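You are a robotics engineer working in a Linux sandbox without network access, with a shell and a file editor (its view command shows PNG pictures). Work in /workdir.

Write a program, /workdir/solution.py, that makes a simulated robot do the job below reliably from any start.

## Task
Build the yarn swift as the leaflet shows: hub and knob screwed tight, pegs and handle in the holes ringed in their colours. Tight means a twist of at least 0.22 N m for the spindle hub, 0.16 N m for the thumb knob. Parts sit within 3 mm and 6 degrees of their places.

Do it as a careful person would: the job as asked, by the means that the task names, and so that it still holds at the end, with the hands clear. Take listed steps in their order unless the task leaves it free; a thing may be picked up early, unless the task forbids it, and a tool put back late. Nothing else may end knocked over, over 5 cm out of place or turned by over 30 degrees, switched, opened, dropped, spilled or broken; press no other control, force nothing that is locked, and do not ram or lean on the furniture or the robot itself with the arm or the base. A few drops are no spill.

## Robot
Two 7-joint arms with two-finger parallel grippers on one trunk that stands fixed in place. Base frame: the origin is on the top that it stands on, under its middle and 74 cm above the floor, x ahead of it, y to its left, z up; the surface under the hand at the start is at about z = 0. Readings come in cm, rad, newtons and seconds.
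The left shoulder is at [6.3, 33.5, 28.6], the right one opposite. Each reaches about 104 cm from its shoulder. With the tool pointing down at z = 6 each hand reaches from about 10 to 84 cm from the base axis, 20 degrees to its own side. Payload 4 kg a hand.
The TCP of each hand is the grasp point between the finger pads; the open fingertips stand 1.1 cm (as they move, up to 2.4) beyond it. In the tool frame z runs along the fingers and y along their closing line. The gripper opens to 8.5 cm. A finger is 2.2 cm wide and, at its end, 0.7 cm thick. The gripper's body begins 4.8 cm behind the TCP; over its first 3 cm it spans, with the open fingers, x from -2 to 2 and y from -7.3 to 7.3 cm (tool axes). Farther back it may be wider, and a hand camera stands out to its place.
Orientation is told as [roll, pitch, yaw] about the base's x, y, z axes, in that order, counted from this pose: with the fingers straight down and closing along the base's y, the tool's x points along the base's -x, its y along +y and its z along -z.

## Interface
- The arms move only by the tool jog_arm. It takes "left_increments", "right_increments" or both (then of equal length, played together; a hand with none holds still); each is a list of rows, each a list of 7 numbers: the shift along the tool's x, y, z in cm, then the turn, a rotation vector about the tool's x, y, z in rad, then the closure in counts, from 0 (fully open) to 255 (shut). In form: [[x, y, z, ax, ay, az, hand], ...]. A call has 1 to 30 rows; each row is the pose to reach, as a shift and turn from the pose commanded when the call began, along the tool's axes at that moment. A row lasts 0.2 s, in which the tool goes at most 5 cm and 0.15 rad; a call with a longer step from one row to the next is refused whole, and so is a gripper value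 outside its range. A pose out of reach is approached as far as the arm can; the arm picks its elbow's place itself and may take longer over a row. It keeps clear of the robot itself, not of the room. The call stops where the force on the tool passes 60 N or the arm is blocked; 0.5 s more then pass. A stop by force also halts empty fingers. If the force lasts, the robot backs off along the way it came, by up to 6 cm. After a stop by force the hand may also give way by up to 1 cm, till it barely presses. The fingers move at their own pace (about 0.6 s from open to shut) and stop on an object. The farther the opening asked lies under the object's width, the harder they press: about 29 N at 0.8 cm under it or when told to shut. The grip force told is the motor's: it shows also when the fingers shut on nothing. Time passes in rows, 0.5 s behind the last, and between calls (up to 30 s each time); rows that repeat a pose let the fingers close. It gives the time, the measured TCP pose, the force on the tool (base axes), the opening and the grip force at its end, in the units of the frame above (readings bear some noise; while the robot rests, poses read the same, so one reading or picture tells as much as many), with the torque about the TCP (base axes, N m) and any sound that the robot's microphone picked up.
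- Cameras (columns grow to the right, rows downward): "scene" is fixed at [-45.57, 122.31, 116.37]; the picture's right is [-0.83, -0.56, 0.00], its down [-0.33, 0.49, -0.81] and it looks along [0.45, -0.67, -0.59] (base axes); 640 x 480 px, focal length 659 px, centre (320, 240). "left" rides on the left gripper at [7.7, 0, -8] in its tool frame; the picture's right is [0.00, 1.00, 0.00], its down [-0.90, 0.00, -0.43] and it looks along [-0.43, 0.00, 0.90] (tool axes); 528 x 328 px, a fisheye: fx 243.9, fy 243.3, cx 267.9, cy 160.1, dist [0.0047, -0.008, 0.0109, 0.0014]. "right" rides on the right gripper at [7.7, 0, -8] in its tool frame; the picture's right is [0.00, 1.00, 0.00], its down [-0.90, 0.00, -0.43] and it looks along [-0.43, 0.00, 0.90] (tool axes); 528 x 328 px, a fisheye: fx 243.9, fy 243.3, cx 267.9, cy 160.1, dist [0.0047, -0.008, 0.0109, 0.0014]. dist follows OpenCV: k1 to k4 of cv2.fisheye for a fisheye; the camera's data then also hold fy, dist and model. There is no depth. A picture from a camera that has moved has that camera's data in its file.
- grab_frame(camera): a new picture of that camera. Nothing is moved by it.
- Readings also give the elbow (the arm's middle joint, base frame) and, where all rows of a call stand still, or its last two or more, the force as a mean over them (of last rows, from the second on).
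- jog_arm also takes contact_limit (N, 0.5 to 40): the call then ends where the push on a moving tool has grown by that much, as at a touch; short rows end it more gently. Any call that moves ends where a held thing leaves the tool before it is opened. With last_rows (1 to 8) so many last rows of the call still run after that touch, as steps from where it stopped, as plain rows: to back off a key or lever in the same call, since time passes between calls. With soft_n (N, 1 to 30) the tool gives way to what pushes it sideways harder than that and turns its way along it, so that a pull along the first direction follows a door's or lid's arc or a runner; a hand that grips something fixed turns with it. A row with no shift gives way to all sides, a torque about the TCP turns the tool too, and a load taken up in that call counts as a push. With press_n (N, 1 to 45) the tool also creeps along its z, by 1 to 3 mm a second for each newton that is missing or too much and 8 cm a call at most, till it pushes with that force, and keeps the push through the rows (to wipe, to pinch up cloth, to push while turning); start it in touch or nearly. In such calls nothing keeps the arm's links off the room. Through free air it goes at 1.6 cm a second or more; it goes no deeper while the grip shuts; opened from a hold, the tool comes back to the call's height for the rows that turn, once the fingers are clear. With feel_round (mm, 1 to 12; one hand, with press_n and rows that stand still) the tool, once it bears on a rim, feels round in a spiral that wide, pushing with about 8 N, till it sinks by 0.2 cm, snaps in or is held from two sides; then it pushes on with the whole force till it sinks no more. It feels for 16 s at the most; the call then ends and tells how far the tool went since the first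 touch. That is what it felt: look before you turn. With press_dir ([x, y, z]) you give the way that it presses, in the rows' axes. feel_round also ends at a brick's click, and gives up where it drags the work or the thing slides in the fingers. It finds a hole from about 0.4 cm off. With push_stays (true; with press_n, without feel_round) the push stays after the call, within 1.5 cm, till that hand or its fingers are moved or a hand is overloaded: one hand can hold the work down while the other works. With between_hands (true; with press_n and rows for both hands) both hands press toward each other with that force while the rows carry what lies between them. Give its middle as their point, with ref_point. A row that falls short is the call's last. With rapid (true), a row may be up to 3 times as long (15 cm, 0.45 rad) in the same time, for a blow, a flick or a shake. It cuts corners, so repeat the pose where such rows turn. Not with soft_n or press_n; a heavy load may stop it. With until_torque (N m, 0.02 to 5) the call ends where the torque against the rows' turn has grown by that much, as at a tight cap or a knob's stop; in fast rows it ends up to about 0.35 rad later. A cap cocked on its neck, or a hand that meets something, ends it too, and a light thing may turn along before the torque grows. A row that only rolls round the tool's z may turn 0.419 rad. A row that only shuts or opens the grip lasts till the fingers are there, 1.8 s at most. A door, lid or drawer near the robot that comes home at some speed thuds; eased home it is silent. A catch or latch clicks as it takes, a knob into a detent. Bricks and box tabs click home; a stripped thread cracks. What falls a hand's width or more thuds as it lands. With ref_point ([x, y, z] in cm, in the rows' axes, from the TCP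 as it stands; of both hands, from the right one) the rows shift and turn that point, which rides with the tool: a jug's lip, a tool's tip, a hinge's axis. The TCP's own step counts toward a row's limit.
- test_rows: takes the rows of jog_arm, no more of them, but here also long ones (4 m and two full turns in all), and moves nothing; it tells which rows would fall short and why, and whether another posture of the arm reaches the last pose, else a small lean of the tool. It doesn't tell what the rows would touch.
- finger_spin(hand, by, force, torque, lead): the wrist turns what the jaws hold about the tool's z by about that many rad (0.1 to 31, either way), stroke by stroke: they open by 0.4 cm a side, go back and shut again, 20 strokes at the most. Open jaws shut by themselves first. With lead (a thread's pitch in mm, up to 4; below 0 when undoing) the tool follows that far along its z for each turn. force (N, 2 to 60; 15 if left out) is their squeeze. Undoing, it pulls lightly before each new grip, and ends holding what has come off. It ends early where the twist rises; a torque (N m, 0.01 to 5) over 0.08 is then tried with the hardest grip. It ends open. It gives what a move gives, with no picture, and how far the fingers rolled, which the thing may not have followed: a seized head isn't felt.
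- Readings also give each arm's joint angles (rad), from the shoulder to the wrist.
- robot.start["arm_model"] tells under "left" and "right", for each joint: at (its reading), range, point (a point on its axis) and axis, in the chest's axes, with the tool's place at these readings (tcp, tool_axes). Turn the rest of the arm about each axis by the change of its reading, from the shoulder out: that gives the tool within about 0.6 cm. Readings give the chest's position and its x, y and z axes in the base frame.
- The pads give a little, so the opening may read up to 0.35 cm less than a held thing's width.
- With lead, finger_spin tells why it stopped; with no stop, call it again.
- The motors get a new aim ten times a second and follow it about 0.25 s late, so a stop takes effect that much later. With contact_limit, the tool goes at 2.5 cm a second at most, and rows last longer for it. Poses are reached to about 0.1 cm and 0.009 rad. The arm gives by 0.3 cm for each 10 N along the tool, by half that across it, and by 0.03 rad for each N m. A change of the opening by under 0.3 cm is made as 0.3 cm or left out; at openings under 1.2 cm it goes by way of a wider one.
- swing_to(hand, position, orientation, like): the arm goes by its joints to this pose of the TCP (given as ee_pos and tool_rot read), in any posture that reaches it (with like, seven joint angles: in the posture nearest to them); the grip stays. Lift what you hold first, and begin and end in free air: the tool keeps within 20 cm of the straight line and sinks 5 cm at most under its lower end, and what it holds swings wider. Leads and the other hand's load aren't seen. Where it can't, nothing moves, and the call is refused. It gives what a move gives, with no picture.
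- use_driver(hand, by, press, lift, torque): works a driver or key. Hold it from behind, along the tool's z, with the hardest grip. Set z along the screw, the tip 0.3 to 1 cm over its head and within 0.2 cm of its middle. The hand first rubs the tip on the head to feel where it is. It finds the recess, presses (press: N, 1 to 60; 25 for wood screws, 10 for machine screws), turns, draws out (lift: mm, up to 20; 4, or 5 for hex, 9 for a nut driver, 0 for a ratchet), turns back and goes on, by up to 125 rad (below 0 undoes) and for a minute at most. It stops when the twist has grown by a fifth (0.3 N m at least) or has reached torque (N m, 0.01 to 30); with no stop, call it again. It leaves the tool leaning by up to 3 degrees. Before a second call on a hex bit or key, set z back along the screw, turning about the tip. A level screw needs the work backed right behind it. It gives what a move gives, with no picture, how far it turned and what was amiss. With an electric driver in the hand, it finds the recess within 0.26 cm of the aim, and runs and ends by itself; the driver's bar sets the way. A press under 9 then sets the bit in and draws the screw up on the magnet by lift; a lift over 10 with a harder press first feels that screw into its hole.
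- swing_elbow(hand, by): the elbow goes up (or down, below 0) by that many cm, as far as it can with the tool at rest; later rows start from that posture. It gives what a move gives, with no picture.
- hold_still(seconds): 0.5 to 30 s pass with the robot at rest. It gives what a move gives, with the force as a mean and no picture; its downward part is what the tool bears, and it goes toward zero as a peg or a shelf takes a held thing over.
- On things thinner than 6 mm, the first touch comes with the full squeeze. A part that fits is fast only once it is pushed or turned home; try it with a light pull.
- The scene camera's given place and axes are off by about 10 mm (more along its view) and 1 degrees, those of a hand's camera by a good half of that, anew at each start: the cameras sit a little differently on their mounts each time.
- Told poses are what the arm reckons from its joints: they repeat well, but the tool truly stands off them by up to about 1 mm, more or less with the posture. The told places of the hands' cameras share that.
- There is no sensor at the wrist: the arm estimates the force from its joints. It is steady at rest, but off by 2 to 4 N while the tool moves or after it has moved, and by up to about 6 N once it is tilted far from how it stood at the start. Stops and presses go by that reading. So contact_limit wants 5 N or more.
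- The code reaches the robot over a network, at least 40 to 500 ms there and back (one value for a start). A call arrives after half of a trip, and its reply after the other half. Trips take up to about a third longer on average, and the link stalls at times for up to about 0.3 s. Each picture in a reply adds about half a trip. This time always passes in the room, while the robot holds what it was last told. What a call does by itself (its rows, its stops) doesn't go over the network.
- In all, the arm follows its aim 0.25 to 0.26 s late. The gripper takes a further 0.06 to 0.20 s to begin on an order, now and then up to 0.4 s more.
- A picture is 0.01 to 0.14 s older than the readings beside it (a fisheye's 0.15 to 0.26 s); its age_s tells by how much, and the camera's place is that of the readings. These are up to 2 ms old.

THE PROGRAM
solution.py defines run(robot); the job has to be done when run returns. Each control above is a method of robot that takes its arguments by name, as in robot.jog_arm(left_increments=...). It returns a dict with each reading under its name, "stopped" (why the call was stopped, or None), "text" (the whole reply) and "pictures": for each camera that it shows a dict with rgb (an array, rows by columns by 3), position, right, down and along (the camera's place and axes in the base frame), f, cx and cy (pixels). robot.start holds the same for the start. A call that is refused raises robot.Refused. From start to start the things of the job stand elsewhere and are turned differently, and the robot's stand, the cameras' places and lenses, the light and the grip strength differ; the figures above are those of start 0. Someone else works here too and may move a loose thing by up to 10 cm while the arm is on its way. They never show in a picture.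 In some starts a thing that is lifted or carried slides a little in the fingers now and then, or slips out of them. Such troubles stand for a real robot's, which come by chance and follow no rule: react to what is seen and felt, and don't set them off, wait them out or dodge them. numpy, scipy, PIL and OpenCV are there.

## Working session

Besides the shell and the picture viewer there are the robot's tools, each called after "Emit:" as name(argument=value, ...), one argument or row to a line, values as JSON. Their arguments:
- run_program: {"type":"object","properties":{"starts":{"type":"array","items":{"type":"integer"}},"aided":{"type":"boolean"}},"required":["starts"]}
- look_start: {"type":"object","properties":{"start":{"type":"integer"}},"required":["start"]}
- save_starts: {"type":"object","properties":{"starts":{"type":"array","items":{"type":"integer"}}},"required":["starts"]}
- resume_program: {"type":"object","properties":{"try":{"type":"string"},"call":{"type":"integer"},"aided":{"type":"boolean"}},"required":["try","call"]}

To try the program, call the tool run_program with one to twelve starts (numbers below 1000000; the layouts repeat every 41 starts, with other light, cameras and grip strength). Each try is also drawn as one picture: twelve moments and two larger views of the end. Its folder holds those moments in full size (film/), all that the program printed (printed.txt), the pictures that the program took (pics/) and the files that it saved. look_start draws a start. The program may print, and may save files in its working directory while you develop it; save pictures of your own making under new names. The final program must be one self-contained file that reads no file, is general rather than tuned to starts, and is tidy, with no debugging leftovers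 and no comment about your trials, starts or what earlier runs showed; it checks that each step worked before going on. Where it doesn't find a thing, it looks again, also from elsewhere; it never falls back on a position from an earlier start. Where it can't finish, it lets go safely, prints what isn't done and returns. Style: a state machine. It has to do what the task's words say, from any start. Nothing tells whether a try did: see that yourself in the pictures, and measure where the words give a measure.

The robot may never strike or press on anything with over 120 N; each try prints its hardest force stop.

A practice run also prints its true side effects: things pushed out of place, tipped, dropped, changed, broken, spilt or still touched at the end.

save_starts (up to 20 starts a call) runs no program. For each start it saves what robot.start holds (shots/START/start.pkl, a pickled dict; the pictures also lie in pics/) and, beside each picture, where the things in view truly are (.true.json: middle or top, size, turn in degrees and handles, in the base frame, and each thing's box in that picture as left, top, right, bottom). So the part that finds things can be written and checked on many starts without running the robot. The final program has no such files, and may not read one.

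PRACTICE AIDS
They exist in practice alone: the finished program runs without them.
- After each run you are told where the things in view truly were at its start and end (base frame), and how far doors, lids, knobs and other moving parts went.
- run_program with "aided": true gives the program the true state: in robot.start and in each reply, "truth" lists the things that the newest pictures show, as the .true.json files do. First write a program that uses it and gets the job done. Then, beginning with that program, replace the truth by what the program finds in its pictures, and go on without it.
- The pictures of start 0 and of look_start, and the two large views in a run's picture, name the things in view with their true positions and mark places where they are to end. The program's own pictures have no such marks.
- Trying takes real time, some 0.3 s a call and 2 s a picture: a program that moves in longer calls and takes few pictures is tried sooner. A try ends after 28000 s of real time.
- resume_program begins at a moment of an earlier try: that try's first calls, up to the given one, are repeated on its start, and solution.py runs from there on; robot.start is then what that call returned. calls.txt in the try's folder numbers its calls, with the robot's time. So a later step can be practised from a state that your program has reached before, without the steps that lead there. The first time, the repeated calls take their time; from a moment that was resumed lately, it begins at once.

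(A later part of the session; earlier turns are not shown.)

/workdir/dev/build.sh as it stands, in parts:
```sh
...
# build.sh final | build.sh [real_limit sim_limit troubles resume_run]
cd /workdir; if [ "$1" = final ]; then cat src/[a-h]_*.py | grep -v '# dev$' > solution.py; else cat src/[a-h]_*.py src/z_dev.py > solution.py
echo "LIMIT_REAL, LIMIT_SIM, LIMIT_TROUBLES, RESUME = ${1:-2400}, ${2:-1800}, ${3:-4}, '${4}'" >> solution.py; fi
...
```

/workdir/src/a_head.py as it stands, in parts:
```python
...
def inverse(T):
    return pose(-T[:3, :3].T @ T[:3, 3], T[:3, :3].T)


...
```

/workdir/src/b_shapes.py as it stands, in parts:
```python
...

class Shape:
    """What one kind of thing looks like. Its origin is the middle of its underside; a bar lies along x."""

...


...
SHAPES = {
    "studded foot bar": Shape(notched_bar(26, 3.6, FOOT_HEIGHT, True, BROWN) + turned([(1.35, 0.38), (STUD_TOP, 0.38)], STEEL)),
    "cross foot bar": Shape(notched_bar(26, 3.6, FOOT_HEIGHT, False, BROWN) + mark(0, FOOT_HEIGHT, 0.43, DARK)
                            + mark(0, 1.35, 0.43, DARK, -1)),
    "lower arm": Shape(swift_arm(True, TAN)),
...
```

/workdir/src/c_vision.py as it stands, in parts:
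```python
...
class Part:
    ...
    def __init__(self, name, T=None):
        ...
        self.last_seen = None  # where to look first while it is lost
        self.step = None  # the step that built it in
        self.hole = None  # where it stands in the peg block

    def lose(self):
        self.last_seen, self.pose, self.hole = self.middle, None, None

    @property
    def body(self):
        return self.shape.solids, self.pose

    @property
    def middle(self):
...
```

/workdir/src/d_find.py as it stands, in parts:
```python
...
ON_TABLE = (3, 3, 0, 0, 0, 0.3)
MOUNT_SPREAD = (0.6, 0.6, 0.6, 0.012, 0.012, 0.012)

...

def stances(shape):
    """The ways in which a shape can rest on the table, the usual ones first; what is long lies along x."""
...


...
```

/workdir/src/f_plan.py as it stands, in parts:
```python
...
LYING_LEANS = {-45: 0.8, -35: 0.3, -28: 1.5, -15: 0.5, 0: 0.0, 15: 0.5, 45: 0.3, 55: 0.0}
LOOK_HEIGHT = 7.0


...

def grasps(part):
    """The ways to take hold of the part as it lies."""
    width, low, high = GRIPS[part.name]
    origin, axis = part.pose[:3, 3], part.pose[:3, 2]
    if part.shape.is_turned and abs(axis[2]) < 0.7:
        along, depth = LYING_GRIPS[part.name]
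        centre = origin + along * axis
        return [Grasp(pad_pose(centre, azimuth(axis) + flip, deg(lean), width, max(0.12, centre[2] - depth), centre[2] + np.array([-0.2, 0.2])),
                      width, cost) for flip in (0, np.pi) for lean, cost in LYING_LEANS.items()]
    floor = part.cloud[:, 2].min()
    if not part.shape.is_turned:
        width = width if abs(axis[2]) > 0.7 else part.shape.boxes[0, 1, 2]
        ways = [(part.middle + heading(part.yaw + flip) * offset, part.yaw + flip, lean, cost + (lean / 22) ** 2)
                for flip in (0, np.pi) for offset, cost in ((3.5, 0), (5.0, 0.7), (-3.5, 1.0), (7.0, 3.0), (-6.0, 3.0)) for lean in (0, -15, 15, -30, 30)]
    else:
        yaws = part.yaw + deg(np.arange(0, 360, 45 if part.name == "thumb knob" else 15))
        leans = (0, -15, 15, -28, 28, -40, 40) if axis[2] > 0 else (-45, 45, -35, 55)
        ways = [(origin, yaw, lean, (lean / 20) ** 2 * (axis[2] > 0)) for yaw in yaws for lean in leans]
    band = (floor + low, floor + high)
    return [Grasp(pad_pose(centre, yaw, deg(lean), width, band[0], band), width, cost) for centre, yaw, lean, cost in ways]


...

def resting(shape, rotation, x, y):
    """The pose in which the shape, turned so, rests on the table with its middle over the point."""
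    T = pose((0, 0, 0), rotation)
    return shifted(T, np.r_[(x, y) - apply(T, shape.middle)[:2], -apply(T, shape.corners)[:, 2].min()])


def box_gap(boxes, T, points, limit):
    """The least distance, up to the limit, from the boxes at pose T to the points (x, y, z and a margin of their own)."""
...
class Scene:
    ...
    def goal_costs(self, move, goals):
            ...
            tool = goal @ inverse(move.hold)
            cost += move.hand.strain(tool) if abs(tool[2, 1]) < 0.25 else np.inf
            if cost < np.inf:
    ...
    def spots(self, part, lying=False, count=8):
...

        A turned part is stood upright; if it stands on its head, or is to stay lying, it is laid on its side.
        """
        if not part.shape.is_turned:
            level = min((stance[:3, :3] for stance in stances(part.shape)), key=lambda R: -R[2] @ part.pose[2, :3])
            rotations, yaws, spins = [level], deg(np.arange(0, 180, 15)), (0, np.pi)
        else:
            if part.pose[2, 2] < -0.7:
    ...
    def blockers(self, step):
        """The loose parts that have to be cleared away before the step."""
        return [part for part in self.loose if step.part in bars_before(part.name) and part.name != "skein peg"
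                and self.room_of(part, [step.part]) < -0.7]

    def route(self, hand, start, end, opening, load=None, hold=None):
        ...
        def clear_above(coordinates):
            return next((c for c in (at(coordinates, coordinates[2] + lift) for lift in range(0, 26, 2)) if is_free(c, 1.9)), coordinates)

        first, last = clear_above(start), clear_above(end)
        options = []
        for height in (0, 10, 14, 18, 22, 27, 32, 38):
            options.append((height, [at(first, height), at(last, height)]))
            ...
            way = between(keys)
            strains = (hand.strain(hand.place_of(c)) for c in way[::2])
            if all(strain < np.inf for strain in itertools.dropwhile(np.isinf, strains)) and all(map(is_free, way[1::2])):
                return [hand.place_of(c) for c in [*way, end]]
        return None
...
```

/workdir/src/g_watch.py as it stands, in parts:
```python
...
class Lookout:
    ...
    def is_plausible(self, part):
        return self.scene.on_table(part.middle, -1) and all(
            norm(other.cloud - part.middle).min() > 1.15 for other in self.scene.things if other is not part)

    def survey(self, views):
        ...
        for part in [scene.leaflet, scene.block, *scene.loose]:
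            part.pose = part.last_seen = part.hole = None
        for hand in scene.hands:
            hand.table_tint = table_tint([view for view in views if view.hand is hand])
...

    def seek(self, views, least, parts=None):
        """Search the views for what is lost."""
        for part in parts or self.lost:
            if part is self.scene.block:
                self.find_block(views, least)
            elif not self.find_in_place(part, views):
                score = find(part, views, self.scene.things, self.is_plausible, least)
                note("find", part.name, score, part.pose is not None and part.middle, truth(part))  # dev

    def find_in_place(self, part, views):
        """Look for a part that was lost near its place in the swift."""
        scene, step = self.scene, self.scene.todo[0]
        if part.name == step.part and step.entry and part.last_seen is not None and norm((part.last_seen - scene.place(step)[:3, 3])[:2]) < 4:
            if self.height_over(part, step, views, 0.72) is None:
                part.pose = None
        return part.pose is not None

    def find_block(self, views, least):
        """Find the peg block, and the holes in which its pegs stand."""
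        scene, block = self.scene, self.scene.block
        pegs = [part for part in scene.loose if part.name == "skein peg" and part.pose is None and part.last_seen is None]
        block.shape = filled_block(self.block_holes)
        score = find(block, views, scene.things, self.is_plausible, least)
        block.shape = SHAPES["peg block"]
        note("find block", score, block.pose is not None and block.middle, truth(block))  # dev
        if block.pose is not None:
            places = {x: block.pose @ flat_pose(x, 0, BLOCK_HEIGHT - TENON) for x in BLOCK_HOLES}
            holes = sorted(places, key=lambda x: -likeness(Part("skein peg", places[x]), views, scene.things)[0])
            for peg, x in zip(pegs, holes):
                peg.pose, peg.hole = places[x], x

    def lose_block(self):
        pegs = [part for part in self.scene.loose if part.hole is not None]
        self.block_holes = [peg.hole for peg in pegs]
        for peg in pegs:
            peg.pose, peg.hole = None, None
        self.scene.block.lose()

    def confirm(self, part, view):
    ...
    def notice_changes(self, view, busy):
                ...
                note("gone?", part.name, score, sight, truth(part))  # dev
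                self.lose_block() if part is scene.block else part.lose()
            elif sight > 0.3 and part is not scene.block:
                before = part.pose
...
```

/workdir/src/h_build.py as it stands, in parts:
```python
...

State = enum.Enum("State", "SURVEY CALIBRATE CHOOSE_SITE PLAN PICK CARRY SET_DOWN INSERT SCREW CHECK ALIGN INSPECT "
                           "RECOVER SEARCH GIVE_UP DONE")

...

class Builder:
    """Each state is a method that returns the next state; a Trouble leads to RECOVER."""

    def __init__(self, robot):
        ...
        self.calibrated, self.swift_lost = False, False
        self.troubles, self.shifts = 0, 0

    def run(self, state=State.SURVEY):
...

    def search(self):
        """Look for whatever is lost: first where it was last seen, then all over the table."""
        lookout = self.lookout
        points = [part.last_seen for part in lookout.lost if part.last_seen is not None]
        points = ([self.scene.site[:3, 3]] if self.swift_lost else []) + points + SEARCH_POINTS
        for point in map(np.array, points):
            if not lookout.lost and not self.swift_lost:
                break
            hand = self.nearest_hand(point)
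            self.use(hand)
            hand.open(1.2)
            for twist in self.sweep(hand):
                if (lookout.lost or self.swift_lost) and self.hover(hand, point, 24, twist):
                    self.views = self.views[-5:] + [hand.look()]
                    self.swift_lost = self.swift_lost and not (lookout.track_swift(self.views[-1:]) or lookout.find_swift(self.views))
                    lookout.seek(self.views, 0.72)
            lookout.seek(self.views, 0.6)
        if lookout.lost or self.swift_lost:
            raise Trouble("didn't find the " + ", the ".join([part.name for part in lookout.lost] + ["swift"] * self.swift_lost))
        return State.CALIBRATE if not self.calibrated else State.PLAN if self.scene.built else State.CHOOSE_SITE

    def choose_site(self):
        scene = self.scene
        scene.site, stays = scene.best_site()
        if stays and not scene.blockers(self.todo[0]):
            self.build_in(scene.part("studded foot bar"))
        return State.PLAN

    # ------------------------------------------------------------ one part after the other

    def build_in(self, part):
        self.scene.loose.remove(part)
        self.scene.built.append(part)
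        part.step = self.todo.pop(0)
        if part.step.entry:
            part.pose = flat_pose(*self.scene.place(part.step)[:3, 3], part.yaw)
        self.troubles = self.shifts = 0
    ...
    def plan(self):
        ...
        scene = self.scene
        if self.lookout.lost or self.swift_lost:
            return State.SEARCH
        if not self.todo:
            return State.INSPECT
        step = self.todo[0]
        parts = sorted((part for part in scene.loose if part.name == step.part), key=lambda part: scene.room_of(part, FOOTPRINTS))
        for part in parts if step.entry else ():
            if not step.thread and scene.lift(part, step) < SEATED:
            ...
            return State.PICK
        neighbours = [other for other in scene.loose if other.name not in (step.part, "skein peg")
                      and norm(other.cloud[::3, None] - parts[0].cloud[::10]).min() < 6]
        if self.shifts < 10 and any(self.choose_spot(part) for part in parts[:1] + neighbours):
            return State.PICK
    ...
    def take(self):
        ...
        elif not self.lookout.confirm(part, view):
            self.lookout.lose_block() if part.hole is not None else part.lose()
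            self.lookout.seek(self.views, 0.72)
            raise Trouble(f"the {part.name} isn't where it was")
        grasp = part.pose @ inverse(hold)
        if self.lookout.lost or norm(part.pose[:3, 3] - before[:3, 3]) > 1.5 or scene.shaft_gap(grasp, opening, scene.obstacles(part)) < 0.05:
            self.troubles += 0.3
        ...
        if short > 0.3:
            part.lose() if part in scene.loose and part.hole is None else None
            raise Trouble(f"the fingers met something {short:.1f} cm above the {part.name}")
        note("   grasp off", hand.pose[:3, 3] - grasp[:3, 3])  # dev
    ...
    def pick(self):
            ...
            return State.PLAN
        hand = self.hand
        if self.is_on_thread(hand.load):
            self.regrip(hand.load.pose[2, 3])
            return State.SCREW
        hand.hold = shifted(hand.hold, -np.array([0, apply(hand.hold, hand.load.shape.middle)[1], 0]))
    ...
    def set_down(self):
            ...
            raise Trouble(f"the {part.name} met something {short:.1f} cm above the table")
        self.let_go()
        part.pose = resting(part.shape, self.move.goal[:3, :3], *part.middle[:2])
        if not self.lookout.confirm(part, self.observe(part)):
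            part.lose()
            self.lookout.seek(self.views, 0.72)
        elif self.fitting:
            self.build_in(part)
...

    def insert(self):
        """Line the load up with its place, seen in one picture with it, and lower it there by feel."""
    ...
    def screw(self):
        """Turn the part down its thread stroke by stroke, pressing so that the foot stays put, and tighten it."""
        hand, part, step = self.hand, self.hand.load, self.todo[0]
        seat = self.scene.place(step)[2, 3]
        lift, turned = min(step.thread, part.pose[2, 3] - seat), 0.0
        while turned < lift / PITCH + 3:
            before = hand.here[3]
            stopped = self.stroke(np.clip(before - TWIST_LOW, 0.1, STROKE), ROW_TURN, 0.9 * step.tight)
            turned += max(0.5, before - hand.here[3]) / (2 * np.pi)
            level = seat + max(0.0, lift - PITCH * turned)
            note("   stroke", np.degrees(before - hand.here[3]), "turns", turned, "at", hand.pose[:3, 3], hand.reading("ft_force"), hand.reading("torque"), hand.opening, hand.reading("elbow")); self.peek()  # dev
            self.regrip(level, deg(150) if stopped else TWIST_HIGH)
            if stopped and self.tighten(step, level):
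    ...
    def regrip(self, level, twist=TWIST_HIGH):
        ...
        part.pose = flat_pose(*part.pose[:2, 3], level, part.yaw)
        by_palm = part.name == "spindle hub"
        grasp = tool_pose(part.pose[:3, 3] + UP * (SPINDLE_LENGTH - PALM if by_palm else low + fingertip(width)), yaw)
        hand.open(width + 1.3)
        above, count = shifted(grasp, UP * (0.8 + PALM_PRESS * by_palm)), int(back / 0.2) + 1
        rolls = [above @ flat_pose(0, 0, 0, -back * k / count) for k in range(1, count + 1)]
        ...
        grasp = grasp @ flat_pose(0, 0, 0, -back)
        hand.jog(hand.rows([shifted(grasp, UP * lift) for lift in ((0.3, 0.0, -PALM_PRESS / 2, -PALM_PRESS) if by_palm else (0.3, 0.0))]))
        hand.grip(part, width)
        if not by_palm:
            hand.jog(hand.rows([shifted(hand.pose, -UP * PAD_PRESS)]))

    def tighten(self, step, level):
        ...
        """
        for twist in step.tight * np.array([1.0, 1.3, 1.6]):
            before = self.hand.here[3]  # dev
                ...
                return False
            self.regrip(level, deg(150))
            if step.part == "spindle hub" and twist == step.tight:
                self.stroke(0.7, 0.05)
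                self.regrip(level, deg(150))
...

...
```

View /workdir/dev/a.png

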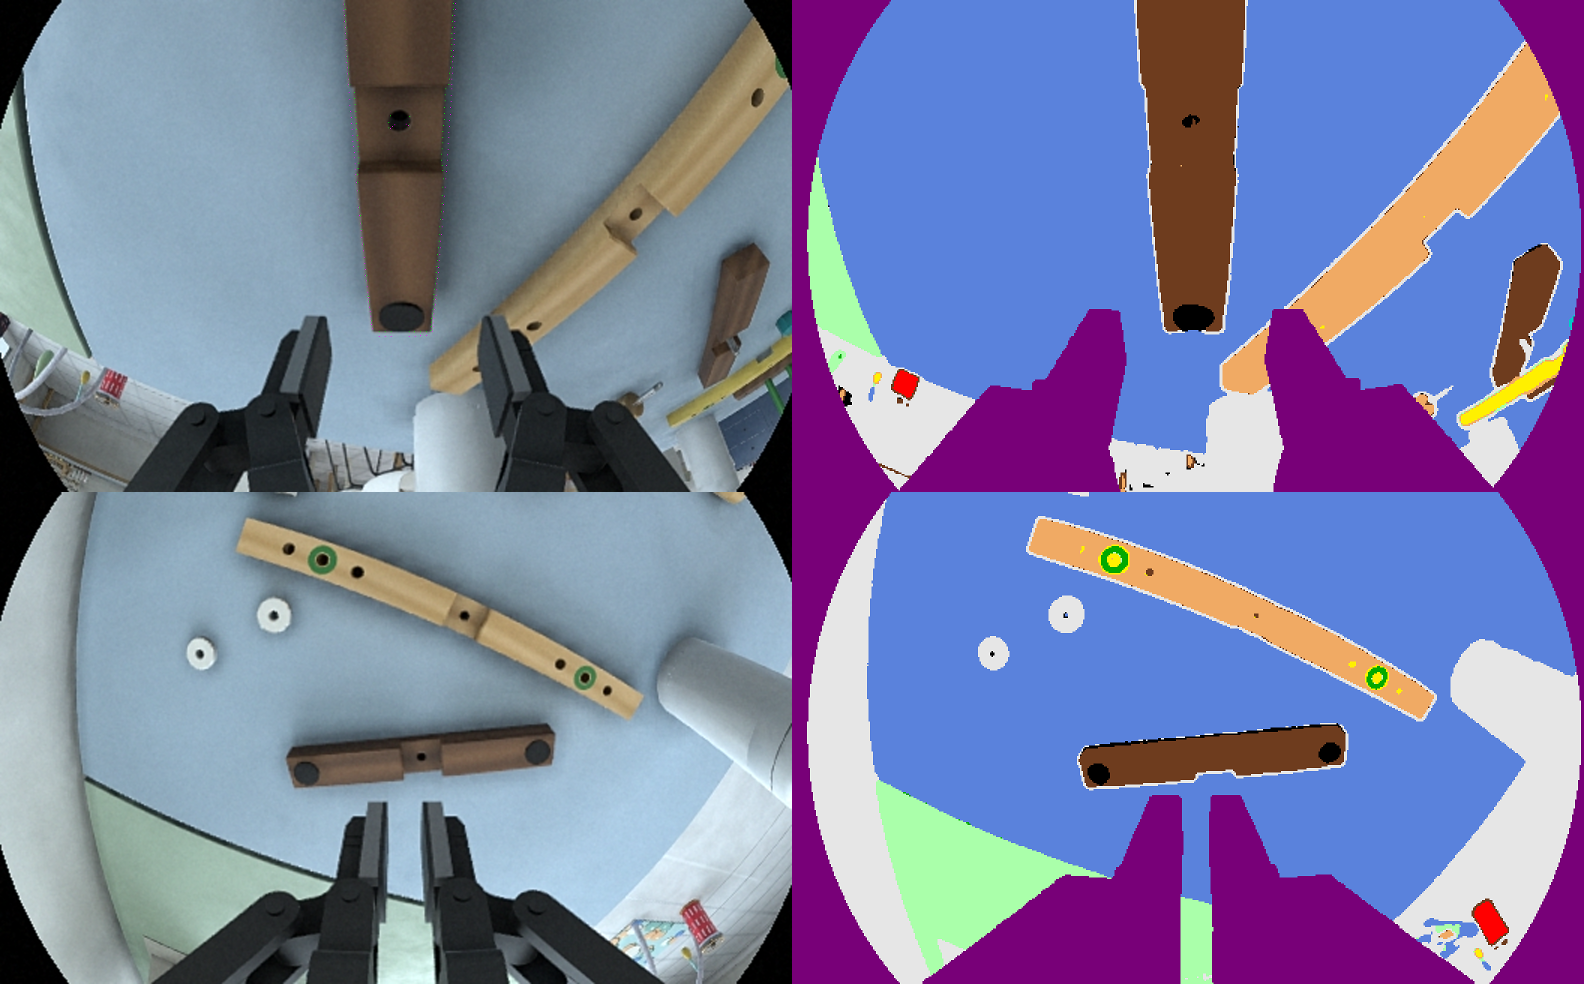

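```bash
cd /workdir/dev; python3 - <<'EOF'
from ed import *
sub('a_head.py','''    return pose(-T[:3, :3].T @ T[:3, 3], T[:3, :3].T)
''','''    return np.linalg.inv(T)
''')
sub('b_shapes.py','''class Shape:
''','''def foot_bar(notch_up):
    pads = [solid for side in (-1, 1) for solid in mark(side * 11.3, 0, 1.25, DARK, -1)]
    return notched_bar(26, 3.6, FOOT_HEIGHT, notch_up, BROWN) + pads


class Shape:
''',
'Shape(notched_bar(26, 3.6, FOOT_HEIGHT, True, BROWN) + turned(','Shape(foot_bar(True) + turned(',
'''Shape(notched_bar(26, 3.6, FOOT_HEIGHT, False, BROWN) + mark(0, FOOT_HEIGHT, 0.43, DARK)
                            + mark(0, 1.35, 0.43, DARK, -1)),''','''Shape(foot_bar(False) + mark(0, FOOT_HEIGHT, 0.43, DARK) + mark(0, 1.35, 0.43, DARK, -1)),''')

# ---- finding what has fallen
sub('d_find.py','''MOUNT_SPREAD =''','''ASKEW = (1.5, 1.5, 1.5, 0.15, 0.15, 0.15)
MOUNT_SPREAD =''',
'''def stances(shape):''','''def agreement(part, poses, views, others):
    """For each pose, the share of sight lines, the same ones for all, along which the pictures show the colour due."""
    targets = np.vstack([apply(T, part.shape.cloud[k::len(poses)]) for k, T in enumerate(poses)])
    targets = np.vstack([targets] + [apply(T, solid.corners[::6] * 0.7 + solid.centre * 0.3) for T in poses
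                                     for solid in part.shape.solids if solid.colour != part.shape.colour])
    hits, total = np.zeros(len(poses)), 1e-9
    for view in views:
        labels = view.labels_at(view.project(targets)[None])[0]
        points, labels = targets[labels != HIDDEN], labels[labels != HIDDEN]
        behind, backdrop, _ = view.meets(points, [other.body for other in others if other is not part])
        weight = norm(points - view.eye) ** -2.0
        for k, T in enumerate(poses):
            distance, colours, _ = view.meets(points, [(part.shape.solids, T)])
            colours = np.where(distance < behind, colours, backdrop)
            right = np.where(np.isin(colours, (NOTHING, STEEL)), labels != part.shape.colour, labels == colours)
            hits[k] += weight @ right
        total += weight.sum()
    return hits / total


def resting(shape, rotation, x, y):
    """The pose in which the shape, turned so, rests on the table with its middle over the point."""
    T = pose((0, 0, 0), rotation)
    return shifted(T, np.r_[(x, y) - apply(T, shape.middle)[:2], -apply(T, shape.corners)[:, 2].min()])


def levelled(part):
    """The part's rotation after the least turn that lays it on a face, or a turned part on its side."""
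    up = part.pose[2, :3]
    face = part.pose[:3, :3] @ max((up * (0, 0, 1), up * (part.shape.is_turned, 1, 0)), key=norm)
    axis = np.cross(face, UP)
    return turn(axis / max(norm(axis), 1e-9) * np.arctan2(norm(axis), face[2])) @ part.pose[:3, :3]


def settle(part, views, others):
    """Make out how a part that has fallen lies: which of its sides is up, and whether it leans on something."""
    others = [other for other in others if other is not part and is_near(other, part)]
    shape, found, middle, poses = part.shape, part.pose, part.middle, []
    if shape.is_turned:
        turns = [np.eye(3), turn(np.cross(found[:3, 2], UP) * np.pi if abs(found[2, 2]) > 0.7 else UP * np.pi)]
        rotations = [R @ levelled(part) for R in turns[:1 + (abs(found[2, 2]) < 0.7)]]
        rotations += [levelled(part) @ turn([np.pi, 0, 0])] * (shape.colour == TEAL and abs(found[2, 2]) > 0.7)
    else:
        rotations = [levelled(part) @ turn(UP * flip) @ turn([roll, 0, 0])
                     for flip in (0, np.pi)[:1 + (shape.colour == YELLOW)] for roll in np.arange(4) * np.pi / 2]
    for rotation in rotations:
        part.pose = resting(shape, rotation, *middle[:2])
        fit(part, views, others, reaches=(1.2, 0.4))
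        poses.append(part.pose)
    for rotation in rotations if others or shape.colour in (RED, BROWN) else ():
        part.pose = pose(middle - rotation @ shape.middle, found[:3, :3] @ levelled(Part(part.name, found)).T @ rotation)
        fit(part, views, others, ASKEW, (2.0, 1.0, 0.4))
        poses += [part.pose] * bool(part.cloud[:, 2].min() > -0.4)
    scores = agreement(part, poses, views, others)
    note("   settle", part.name, scores.round(3).tolist())  # dev
    scores[len(rotations):] -= 0.02
    part.pose = poses[scores.argmax()]


def is_near(a, b):
    return norm(a.cloud[::7, None] - b.cloud[::7]).min() < 6


def stances(shape):''')
sub('d_find.py','''        turns = [np.eye(3), turn(np.cross(found[:3, 2], UP) * np.pi if abs(found[2, 2]) > 0.7 else UP * np.pi)]
        rotations = [R @ levelled(part) for R in turns[:1 + (abs(found[2, 2]) < 0.7)]]
        rotations += [levelled(part) @ turn([np.pi, 0, 0])] * (shape.colour == TEAL and abs(found[2, 2]) > 0.7)
''','''        if abs(found[2, 2]) < 0.7:
            rotations = [levelled(part), turn(UP * np.pi) @ levelled(part)]
        else:
            rotations = [levelled(part)] + [levelled(part) @ turn([np.pi, 0, 0])] * (shape.colour == TEAL)
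''')
fn('d_find.py','find','''
def find(part, views, others, allowed, least, rests=None, spread=ON_TABLE):
    """Search the views for the part in any of its rests; its pose is left at None unless it scores at least so much."""
    others, grid = [other for other in others if other is not part], TableMap()
    best = (least, None)
    for stance in rests or stances(part.shape):
        ranked = []
        for part.pose in proposals(part, views, others, grid, stance):
            if allowed(part):
                ranked.append((likeness(part, views, others)[0], part.pose))
        for _, part.pose in sorted(ranked, key=lambda entry: -entry[0])[:3]:
            near = [other for other in others if norm(other.middle - part.middle) < 10 + (other.shape.size.max() + part.shape.size.max()) / 2]
            matched = fit(part, views, near, spread, (1.0, 0.4) if spread is ON_TABLE else (2.5, 1.0, 0.4))
            score, sight = likeness(part, views, near)
            score = (2 * score + min(matched, score + 0.2)) / 3
            trace('   ', part.name, stance[2, 2].round(), part.middle, np.degrees(part.yaw).round(), round(score, 2), round(matched, 2), round(sight, 1))  # dev
            if score > best[0] and sight > 0.3 and part.cloud[:, 2].min() > -0.5:
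                best = (score, part.pose)
        if best[0] > 0.82 and best[1] is not None:
            break
        best = (best[0] + 0.02, best[1])
    part.pose = best[1]
    return best[0] if part.pose is not None else 0.0
''')
fn('g_watch.py','seek','''
    def seek(self, views, least, parts=None):
        """Search the views for what is lost."""
        for part in parts or self.lost:
            if part is self.scene.block:
                self.find_block(views, least)
            elif part.has_fallen:
                self.find_in_place(part, views) or self.find_fallen(part, views, least)
            else:
                score = find(part, views, self.scene.things, self.is_plausible, least)
                note("find", part.name, score, part.pose is not None and part.middle, truth(part))  # dev

    def find_fallen(self, part, views, least):
        """Search for a part that may lie any way up: on the table, else on something low, else on the swift's arms."""
        scene, best = self.scene, (least, None)
        for height in (0, 2.4, ARM_LEVEL + ARM_HEIGHT)[:2 + (len(scene.built) > 4)] if len(views) > 1 else ():
            rests = [shifted(stance, UP * height) for stance in stances(part.shape)]
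            part.pose = None
            score = find(part, views, scene.things, self.is_plausible, best[0] + 0.04 * (height > 0), rests, ASKEW if height else ON_TABLE)
            note("find fallen", part.name, height, score, part.pose is not None and part.middle, truth(part))  # dev
            best = max(best, (score, part.pose), key=lambda entry: entry[0])
            if best[0] > 0.82:
                break
        part.pose = best[1]
        if part.pose is not None:
            settle(part, views, scene.things)
            part.has_fallen = False
            note("   settled", part.middle, part.pose[2, :3], truth(part))  # dev
''')
sub('g_watch.py','''        if part.name == step.part and step.entry and part.last_seen is not None and norm((part.last_seen - scene.place(step)[:3, 3])[:2]) < 4:
            if self.height_over(part, step, views, 0.72) is None:
                part.pose = None
        return part.pose is not None
''','''        if part.name == step.part and step.entry and norm((part.last_seen - scene.place(step)[:3, 3])[:2]) < 4:
            part.has_fallen = self.height_over(part, step, views, 0.68) is None
            if part.has_fallen:
                part.pose = None
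        return part.pose is not None
''','''            part.pose = part.last_seen = part.hole = None
''','''            part.pose, part.last_seen, part.hole, part.has_fallen = None, None, None, False
''',
'''            norm(other.cloud - part.middle).min() > 1.15 for other in self.scene.things if other is not part)''',
'''            norm(other.cloud - part.middle).min() > (0.5 if part.has_fallen else 1.15) for other in self.scene.things if other is not part)''')
sub('c_vision.py','''        self.step = None  # the step''','''        self.has_fallen = False  # while it is lost: it may lie any way up
        self.step = None  # the step''',
'''    def lose(self):
        self.last_seen, self.pose, self.hole = self.middle, None, None
''','''    def lose(self, has_fallen=True):
        self.last_seen, self.pose, self.hole, self.has_fallen = self.middle, None, None, has_fallen
''')

# ---- grasps for parts that lean, and tipping bars over
sub('f_plan.py','''def grasps(part):
    """The ways to take hold of the part as it lies."""
    width, low, high = GRIPS[part.name]
''','''def grasps(part):
    """The ways to take hold of the part as it lies."""
    level = Part(part.name, resting(part.shape, levelled(part), 0, 0))
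    return [grasp._replace(tool=part.pose @ inverse(level.pose) @ grasp.tool) for grasp in level_grasps(level)]


def level_grasps(part):
    """The grasps of a part that rests on the table; a bar that has to be tipped over is held by its upper edges only."""
    width, low, high = GRIPS[part.name]
''',
'''    floor = part.cloud[:, 2].min()
    if not part.shape.is_turned:
        width = width if abs(axis[2]) > 0.7 else part.shape.boxes[0, 1, 2]
''','''    if not part.shape.is_turned:
        if not part.upright:
            width = width if abs(axis[2]) > 0.7 else part.shape.boxes[0, 1, 2]
            high = apply(part.pose, part.shape.solids[0].corners)[:, 2].max()
            low = high - 1.1
''',
'''    band = (floor + low, floor + high)
    return [Grasp(pad_pose(centre, yaw, deg(lean), width, band[0], band), width, cost) for centre, yaw, lean, cost in ways]
''','''    return [Grasp(pad_pose(centre, yaw, deg(lean), width, low, (low, high)), width, cost) for centre, yaw, lean, cost in ways]
''',
'''def resting(shape, rotation, x, y):
    """The pose in which the shape, turned so, rests on the table with its middle over the point."""
    T = pose((0, 0, 0), rotation)
    return shifted(T, np.r_[(x, y) - apply(T, shape.middle)[:2], -apply(T, shape.corners)[:, 2].min()])


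''','''def is_tipped(part, T):
    """Whether the pose has a bar on one of its long edges, about to fall over."""
    return not part.shape.is_turned and 0.5 < abs(T[2, 1]) < 0.87


''',
'''if abs(tool[2, 1]) < 0.25 else np.inf''','''if abs(tool[2, 1]) < 0.25 or is_tipped(move.part, goal) else np.inf''',
'''        A turned part is stood upright; if it stands on its head, or is to stay lying, it is laid on its side.
''','''        A turned part is stood upright; if it stands on its head, or is to stay lying, it is laid on its side.
        A bar with the wrong side up is set on an edge, from which it can fall over towards the right one.
''',
'''            level = min((stance[:3, :3] for stance in stances(part.shape)), key=lambda R: -R[2] @ part.pose[2, :3])
            rotations, yaws, spins = [level], deg(np.arange(0, 180, 15)), (0, np.pi)
''','''            level = turn(-UP * part.yaw) @ levelled(part)
            tipped = [turn([roll, 0, 0]) @ level for roll in (-TIPPING, TIPPING)]
            rotations = [level] if level[2, 2] > 0.7 else [R for R in tipped if R[2, 2] > level[2, 2]]
            yaws, spins = deg(np.arange(0, 180, 15)), (0, np.pi)
''',
'''LOOK_HEIGHT = 7.0
''','''LOOK_HEIGHT, TIPPING = 7.0, deg(50)
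''',
'''        first, last = clear_above(start), clear_above(end)
        options = []
''','''        def is_good(way):
            strains = (hand.strain(hand.place_of(c)) for c in way[::2])
            return all(strain < np.inf for strain in itertools.dropwhile(np.isinf, strains)) and all(map(is_free, way[1::2]))

        if load:
            way = np.array([clear_above(c) for c in between([start, end])])
            apart = np.abs(np.subtract.outer(*[np.arange(len(way))] * 2))
            way[:, 2] = (way[:, 2] - 1.5 * apart).max(1)
            if is_good(way) and all(map(is_free, way[2:-1:2])):
                return [hand.place_of(c) for c in [*way, end]]
        first, last = clear_above(start), clear_above(end)
        options = []
''',
'''            strains = (hand.strain(hand.place_of(c)) for c in way[::2])
            if all(strain < np.inf for strain in itertools.dropwhile(np.isinf, strains)) and all(map(is_free, way[1::2])):
''','''            if is_good(way):
''',
'''for lift in range(0, 26, 2)) if is_free''','''for lift in (*range(8), *range(8, 26, 2))) if is_free''')

# ---- builder
fn('h_build.py','search','''
    def search(self):
        """Look for whatever is lost where it was last seen, and for what is needed now all over the table as well."""
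        lookout, scene = self.lookout, self.scene
        places = [part.last_seen for part in self.missing if part.last_seen is not None]
        places = [scene.site[:3, 3]] * self.swift_lost + places if scene.built else places
        for k, point in enumerate(map(np.array, places + SEARCH_POINTS)):
            if k >= len(places) and self.calibrated:
                self.put_off.update(lookout.lost)
            if not self.missing and not self.swift_lost:
                break
            self.look_round(point)
            self.swift_lost = self.swift_lost and not (lookout.track_swift(self.views) or lookout.find_swift(self.views))
            lookout.seek(self.views, 0.6 if k < len(places) else 0.68)
        if self.missing or self.swift_lost:
            self.troubles += 2
            raise Trouble("didn't find the " + ", the ".join([part.name for part in self.missing] + ["swift"] * self.swift_lost))
        return State.CALIBRATE if not self.calibrated else State.PLAN if scene.built else State.CHOOSE_SITE

    @property
    def missing(self):
        """The lost things, but for those that were looked for in vain and aren't needed yet."""
        due = self.todo[0].part if self.todo else None
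        at_hand = any(part.name == due and part.pose is not None for part in self.scene.loose)
        needed = [] if at_hand else [due] + ["peg block"] * (due == "skein peg")
        return [part for part in self.lookout.lost if part not in self.put_off or part.name in needed or not self.scene.built]

    def look_round(self, point):
        """Take pictures of the point from three sides."""
        hand, self.views = self.nearest_hand(point), []
        self.use(hand)
        hand.open(1.2)
        for twist in self.sweep(hand):
            if self.hover(hand, point, 22, twist):
                self.views.append(hand.look())
''')
sub('h_build.py','''        self.troubles, self.shifts = 0, 0
''','''        self.put_off = set()
        self.troubles, self.shifts = 0, 0
''','''        if self.lookout.lost or self.swift_lost:
            return State.SEARCH
''','''        if self.missing or self.swift_lost:
            return State.SEARCH
''',
'''        parts = sorted((part for part in scene.loose if part.name == step.part), key=lambda part: scene.room_of(part, FOOTPRINTS))
''','''        parts = [part for part in scene.things if part in scene.loose and part.name == step.part]
        parts.sort(key=lambda part: scene.room_of(part, FOOTPRINTS))
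''',
'''        neighbours = [other for other in scene.loose if other.name not in (step.part, "skein peg")
                      and norm(other.cloud[::3, None] - parts[0].cloud[::10]).min() < 6]
''','''        neighbours = [other for other in scene.things if other in scene.loose and other.name not in (step.part, "skein peg")
                      and is_near(other, parts[0])]
''',
'''            self.lookout.lose_block() if part.hole is not None else part.lose()
            self.lookout.seek(self.views, 0.72)
            raise Trouble(f"the {part.name} isn't where it was")
''','''            self.lookout.lose(part)
            raise Trouble(f"the {part.name} isn't where it was")
''',
'''        if self.lookout.lost or norm(''','''        if self.missing or norm(''',
'''            part.lose() if part in scene.loose and part.hole is None else None
''','''            if part in scene.loose:
                self.lookout.lose(part)
''',
'''        self.let_go()
        part.pose = resting(part.shape, self.move.goal[:3, :3], *part.middle[:2])
        if not self.lookout.confirm(part, self.observe(part)):
            part.lose()
            self.lookout.seek(self.views, 0.72)
''','''        if is_tipped(part, goal):
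            return State.TIP_OVER
        self.let_go()
        part.pose = resting(part.shape, self.move.goal[:3, :3], *part.middle[:2])
        if not self.lookout.confirm(part, self.observe(part)):
            part.lose()
''',
'''    def insert(self):''','''    def tip_over(self):
        """Draw the fingers back along the table, so that the upper one tips the bar over the edge on which it stands."""
        hand, part = self.hand, self.hand.load
        hand.open(self.move.width + 0.6)
        part.lose()
        back = shifted(hand.pose, -4.5 * heading(azimuth(hand.pose[:3, 2])) + UP * 0.3)
        hand.follow([back], 0.5)
        hand.follow([shifted(back, UP * LOOK_HEIGHT)], 2.0)
        return State.SEARCH

    def insert(self):''',
'''SET_DOWN INSERT SCREW CHECK ALIGN INSPECT "
                           "RECOVER''','''SET_DOWN TIP_OVER INSERT SCREW CHECK "
                           "ALIGN INSPECT RECOVER''',
'''        hand, part, step = self.hand, self.hand.load, self.todo[0]
        seat = self.scene.place(step)[2, 3]
        lift, turned = min(step.thread, part.pose[2, 3] - seat), 0.0
        while turned < lift / PITCH + 3:
            before = hand.here[3]
            stopped = self.stroke(np.clip(before - TWIST_LOW, 0.1, STROKE), ROW_TURN, 0.9 * step.tight)
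            turned += max(0.5, before - hand.here[3]) / (2 * np.pi)
            level = seat + max(0.0, lift - PITCH * turned)
''','''        hand, part, step = self.hand, self.hand.load, self.todo[0]
        seat = self.scene.place(step)[2, 3]
        level, turned = min(seat + step.thread, part.pose[2, 3]), 0.0
        while turned < step.thread / PITCH + 4:
            before = hand.here[3]
            stopped = self.stroke(np.clip(before - TWIST_LOW, 0.1, STROKE), ROW_TURN, 1.3 * step.tight if level < seat + 0.3 else None)
            turns = max(0.5, before - hand.here[3]) / (2 * np.pi)
            level = hand.pose[2, 3] + PALM - SPINDLE_LENGTH if turned and is_pressed_by_palm(part) else max(seat, level - PITCH * turns)
            turned += turns
''',
'''        by_palm = part.name == "spindle hub"
''','''        by_palm = is_pressed_by_palm(part)
        press = PALM_PRESS if by_palm and level < self.scene.place(self.todo[0])[2, 3] + 0.3 else PAD_PRESS
''',
'''UP * (0.8 + PALM_PRESS * by_palm)''','''UP * (0.8 + PALM_PRESS)''',
'''(0.3, 0.0, -PALM_PRESS / 2, -PALM_PRESS) if by_palm''','''(0.3, 0.0, -press / 2, -press) if by_palm''',
'''shifted(hand.pose, -UP * PAD_PRESS)''','''shifted(hand.pose, -UP * press)''',
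'''np.array([1.0, 1.3, 1.6])''','''np.array([1.2, 1.6])''',
'''            self.regrip(level, deg(150))
            if step.part == "spindle hub" and twist == step.tight:
                self.stroke(0.7, 0.05)
                self.regrip(level, deg(150))
        return True
''','''            if twist < 1.5 * step.tight:
                self.regrip(level, deg(170))
                if step.part == "spindle hub":
                    self.stroke(0.85, 0.05)
                    self.regrip(level, deg(150))
        return True
''',
'''class Builder:
''','''def is_pressed_by_palm(part):
    return part.name == "spindle hub"


class Builder:
''',
'''        hand = self.hand
        if hand is None:
            return State.SURVEY
''','''        hand, self.views = self.hand, []
        if hand is None:
            return State.SURVEY
''')
sub('f_plan.py','''        return [part for part in self.loose if step.part in bars_before(part.name) and part.name != "skein peg"
                and self''','''        return [part for part in self.loose if step.part in bars_before(part.name) and part.pose is not None and part.hole is None
                and self''')
sub('g_watch.py','''    def lose_block(self):
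        pegs = [part for part in self.scene.loose if part.hole is not None]
        self.block_holes = [peg.hole for peg in pegs]
        for peg in pegs:
            peg.pose, peg.hole = None, None
        self.scene.block.lose()
''','''    def lose(self, part):
        """Mark the part as lost; the peg block and the pegs in it are lost together."""
        if part is self.scene.block or part.hole is not None:
            pegs = [peg for peg in self.scene.loose if peg.hole is not None]
            part, self.block_holes = self.scene.block, [peg.hole for peg in pegs]
            for peg in pegs:
                peg.pose, peg.hole = None, None
        part.lose()
''','''                self.lose_block() if part is scene.block else part.lose()
''','''                self.lose(part)
''')
sub('c_vision.py','''    def lose(self, has_fallen=True):
        self.last_seen, self.pose, self.hole, self.has_fallen = self.middle, None, None, has_fallen
''','''    def lose(self):
        self.last_seen, self.pose, self.hole = self.middle, None, None

    @property
    def has_fallen(self):
        """Whether it has been lost before, and so may lie any way up."""
        return self.last_seen is not None
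''','''        self.has_fallen = False  # while it is lost: it may lie any way up
''','')
sub('g_watch.py','''            part.has_fallen = False
''','','''            part.has_fallen = self.height_over(part, step, views, 0.68) is None
            if part.has_fallen:
''','''            if self.height_over(part, step, views, 0.68) is None:
''','''            part.pose, part.last_seen, part.hole, part.has_fallen = None, None, None, False
''','''            part.pose = part.last_seen = part.hole = None
''','''            elif part.has_fallen:
                self.find_in_place(part, views) or self.find_fallen(part, views, least)
            else:
                score = find(part, views, self.scene.things, self.is_plausible, least)
                note("find", part.name, score, part.pose is not None and part.middle, truth(part))  # dev
''','''            elif not part.has_fallen:
                find(part, views, self.scene.things, self.is_plausible, least)
                note("find", part.name, part.pose is not None and part.middle, truth(part))  # dev
            elif not self.find_in_place(part, views):
                self.find_fallen(part, views, least)
''')
sub('z_dev.py','builder.views = [];','builder.views = []; builder.put_off = getattr(builder, "put_off", set());')
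EOF
cd ..; dev/build.sh; cat > dev/t10.py <<'EOF'
from dv import *
S=src('abcdefg'); S['DEV']['log']=sys.stdout
def test(run,name,ts,todo=1):
    o,H,at=run_views(S,run); V=[v for t in ts for v in at(t)]
    P=mparts(S,V[-1].p); S['DEV']['truth']=V[-1].p['truth']
    class Sc: pass
    sc=S['Scene'].__new__(S['Scene']); sc.table=S['flat_pose'](30,0); sc.fixtures=[]; sc.block=S['Part']('peg block'); sc.built=[]
    part=S['Part'](name); part.last_seen=np.zeros(3); sc.loose=[p for p in P if p.name!=name]+[part]
    t0=time.time(); S['Lookout'](sc).find_fallen(part,V,0.6); print('took',round(time.time()-t0,1))
test('026_start28','cross foot bar',[162.5,167.8,173.4])
test('026_start0','lower arm',[556.7,562.9,569.8])
test('026_start0','upper arm',[647.6,653.6,641.6])
test('026_start28','spindle hub',[162.5,167.8,173.4])
EOF
cd dev; python3 t10.py
```

```text
2297 solution.py
   0.0 find fallen cross foot bar 0 0.89 [30.61 52.51  1.35] [cross [ 0.11 -0.09 -0.05] y-0.5 tilt 180.0/180]
   0.0    settle cross foot bar [0.858, 0.746, 0.801, 0.716]
   0.0    settled [30.61 52.51  1.35] [-0.  0. -1.] [cross [ 0.11 -0.09 -0.05] y-0.5 tilt 180.0/180]
took 1.2
   0.0 find fallen lower arm 0 0.95 [36.32 27.89  1.1 ] [lower [-0.08 -0.11  0.  ] y-0.3 tilt 0.0/0]
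   0.0    settle lower arm [0.807, 0.745, 0.802, 0.697, 0.808, 0.741, 0.812, 0.702]
   0.0    settled [36.33 27.89  1.1 ] [0. 0. 1.] [lower [-0.07 -0.11  0.  ] y-0.3 tilt 0.0/0]
took 0.7
   0.0 find fallen upper arm 0 0.98 [ 28.61 -20.18   1.1 ] [upper [ 0.01 -0.08  0.  ] y0.1 tilt 0.0/0]
   0.0    settle upper arm [0.771, 0.853, 0.852, 0.805, 0.765, 0.819, 0.849, 0.856, 0.771, 0.847, 0.763, 0.846]
   0.0    settled [ 28.63 -19.83   1.5 ] [ 0. -1. -0.] [upper [0.03 0.27 0.4 ] y0.3 tilt 90.0/0]
took 1.0
   0.0 find fallen spindle hub 0 0.95 [15.56 12.5   1.77] [spindle [-0.14 -0.2  -0.03]  tilt 90.0/90]
   0.0    settle spindle hub [0.904, 0.091]
   0.0    settled [15.59 12.51  1.77] [-1.  0.  0.] [spindle [-0.11 -0.19 -0.03]  tilt 90.0/90]
took 0.5
```

```bash
cd /workdir; ls; wc -l src/*; cat dev/build.sh; cat dev/lg.sh; cat dev/ed.py
```

```text
__pycache__
dev
pics
runs
shots
solution.py
src
start0
    98 src/a_head.py
   192 src/b_shapes.py
   288 src/c_vision.py
   250 src/d_find.py
   170 src/e_hand.py
   420 src/f_plan.py
   240 src/g_watch.py
   592 src/h_build.py
    46 src/z_dev.py
  2296 total
#!/bin/bash
# build.sh final | build.sh [real_limit sim_limit troubles resume_run]
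cd /workdir; if [ "$1" = final ]; then cat src/[a-h]_*.py | grep -v '# dev$' > solution.py; else cat src/[a-h]_*.py src/z_dev.py > solution.py
echo "LIMIT_REAL, LIMIT_SIM, LIMIT_TROUBLES, RESUME = ${1:-2400}, ${2:-1800}, ${3:-4}, '${4}'" >> solution.py; fi
python3 -m pyflakes solution.py 2>/dev/null | head; python3 -m py_compile solution.py; wc -l solution.py
#!/bin/bash
# lg.sh run [from to]
cat /workdir/runs/$1/log.txt | sed -e 's/ tilt 0.0\/0//g' -e 's/  */ /g' | awk -v a=${2:-0} -v b=${3:-99999} '$1>=a && $1<=b' | cut -c1-200
def sub(p,*pairs):
    p='/workdir/src/'+p; s=open(p).read()
    for a,b in zip(pairs[::2],pairs[1::2]):
        assert s.count(a)==1,(p,a,s.count(a))
        s=s.replace(a,b)
    open(p,'w').write(s)
def fn(p,name,new):
    """replace the def called name (up to the next def/class/comment rule at the same or lower indent)"""
    import re
    p='/workdir/src/'+p; s=open(p).read()
    m=list(re.finditer(r'^( *)def %s\('%name,s,re.M)); assert len(m)==1,(name,len(m)); m=m[0]
    n=re.compile(r'\n+^ {0,%d}[^ \n]'%len(m.group(1)),re.M).search(s,m.end())
    e=n.start() if n else len(s)-1
    open(p,'w').write(s[:m.start()]+new.strip('\n')+s[e:])
```

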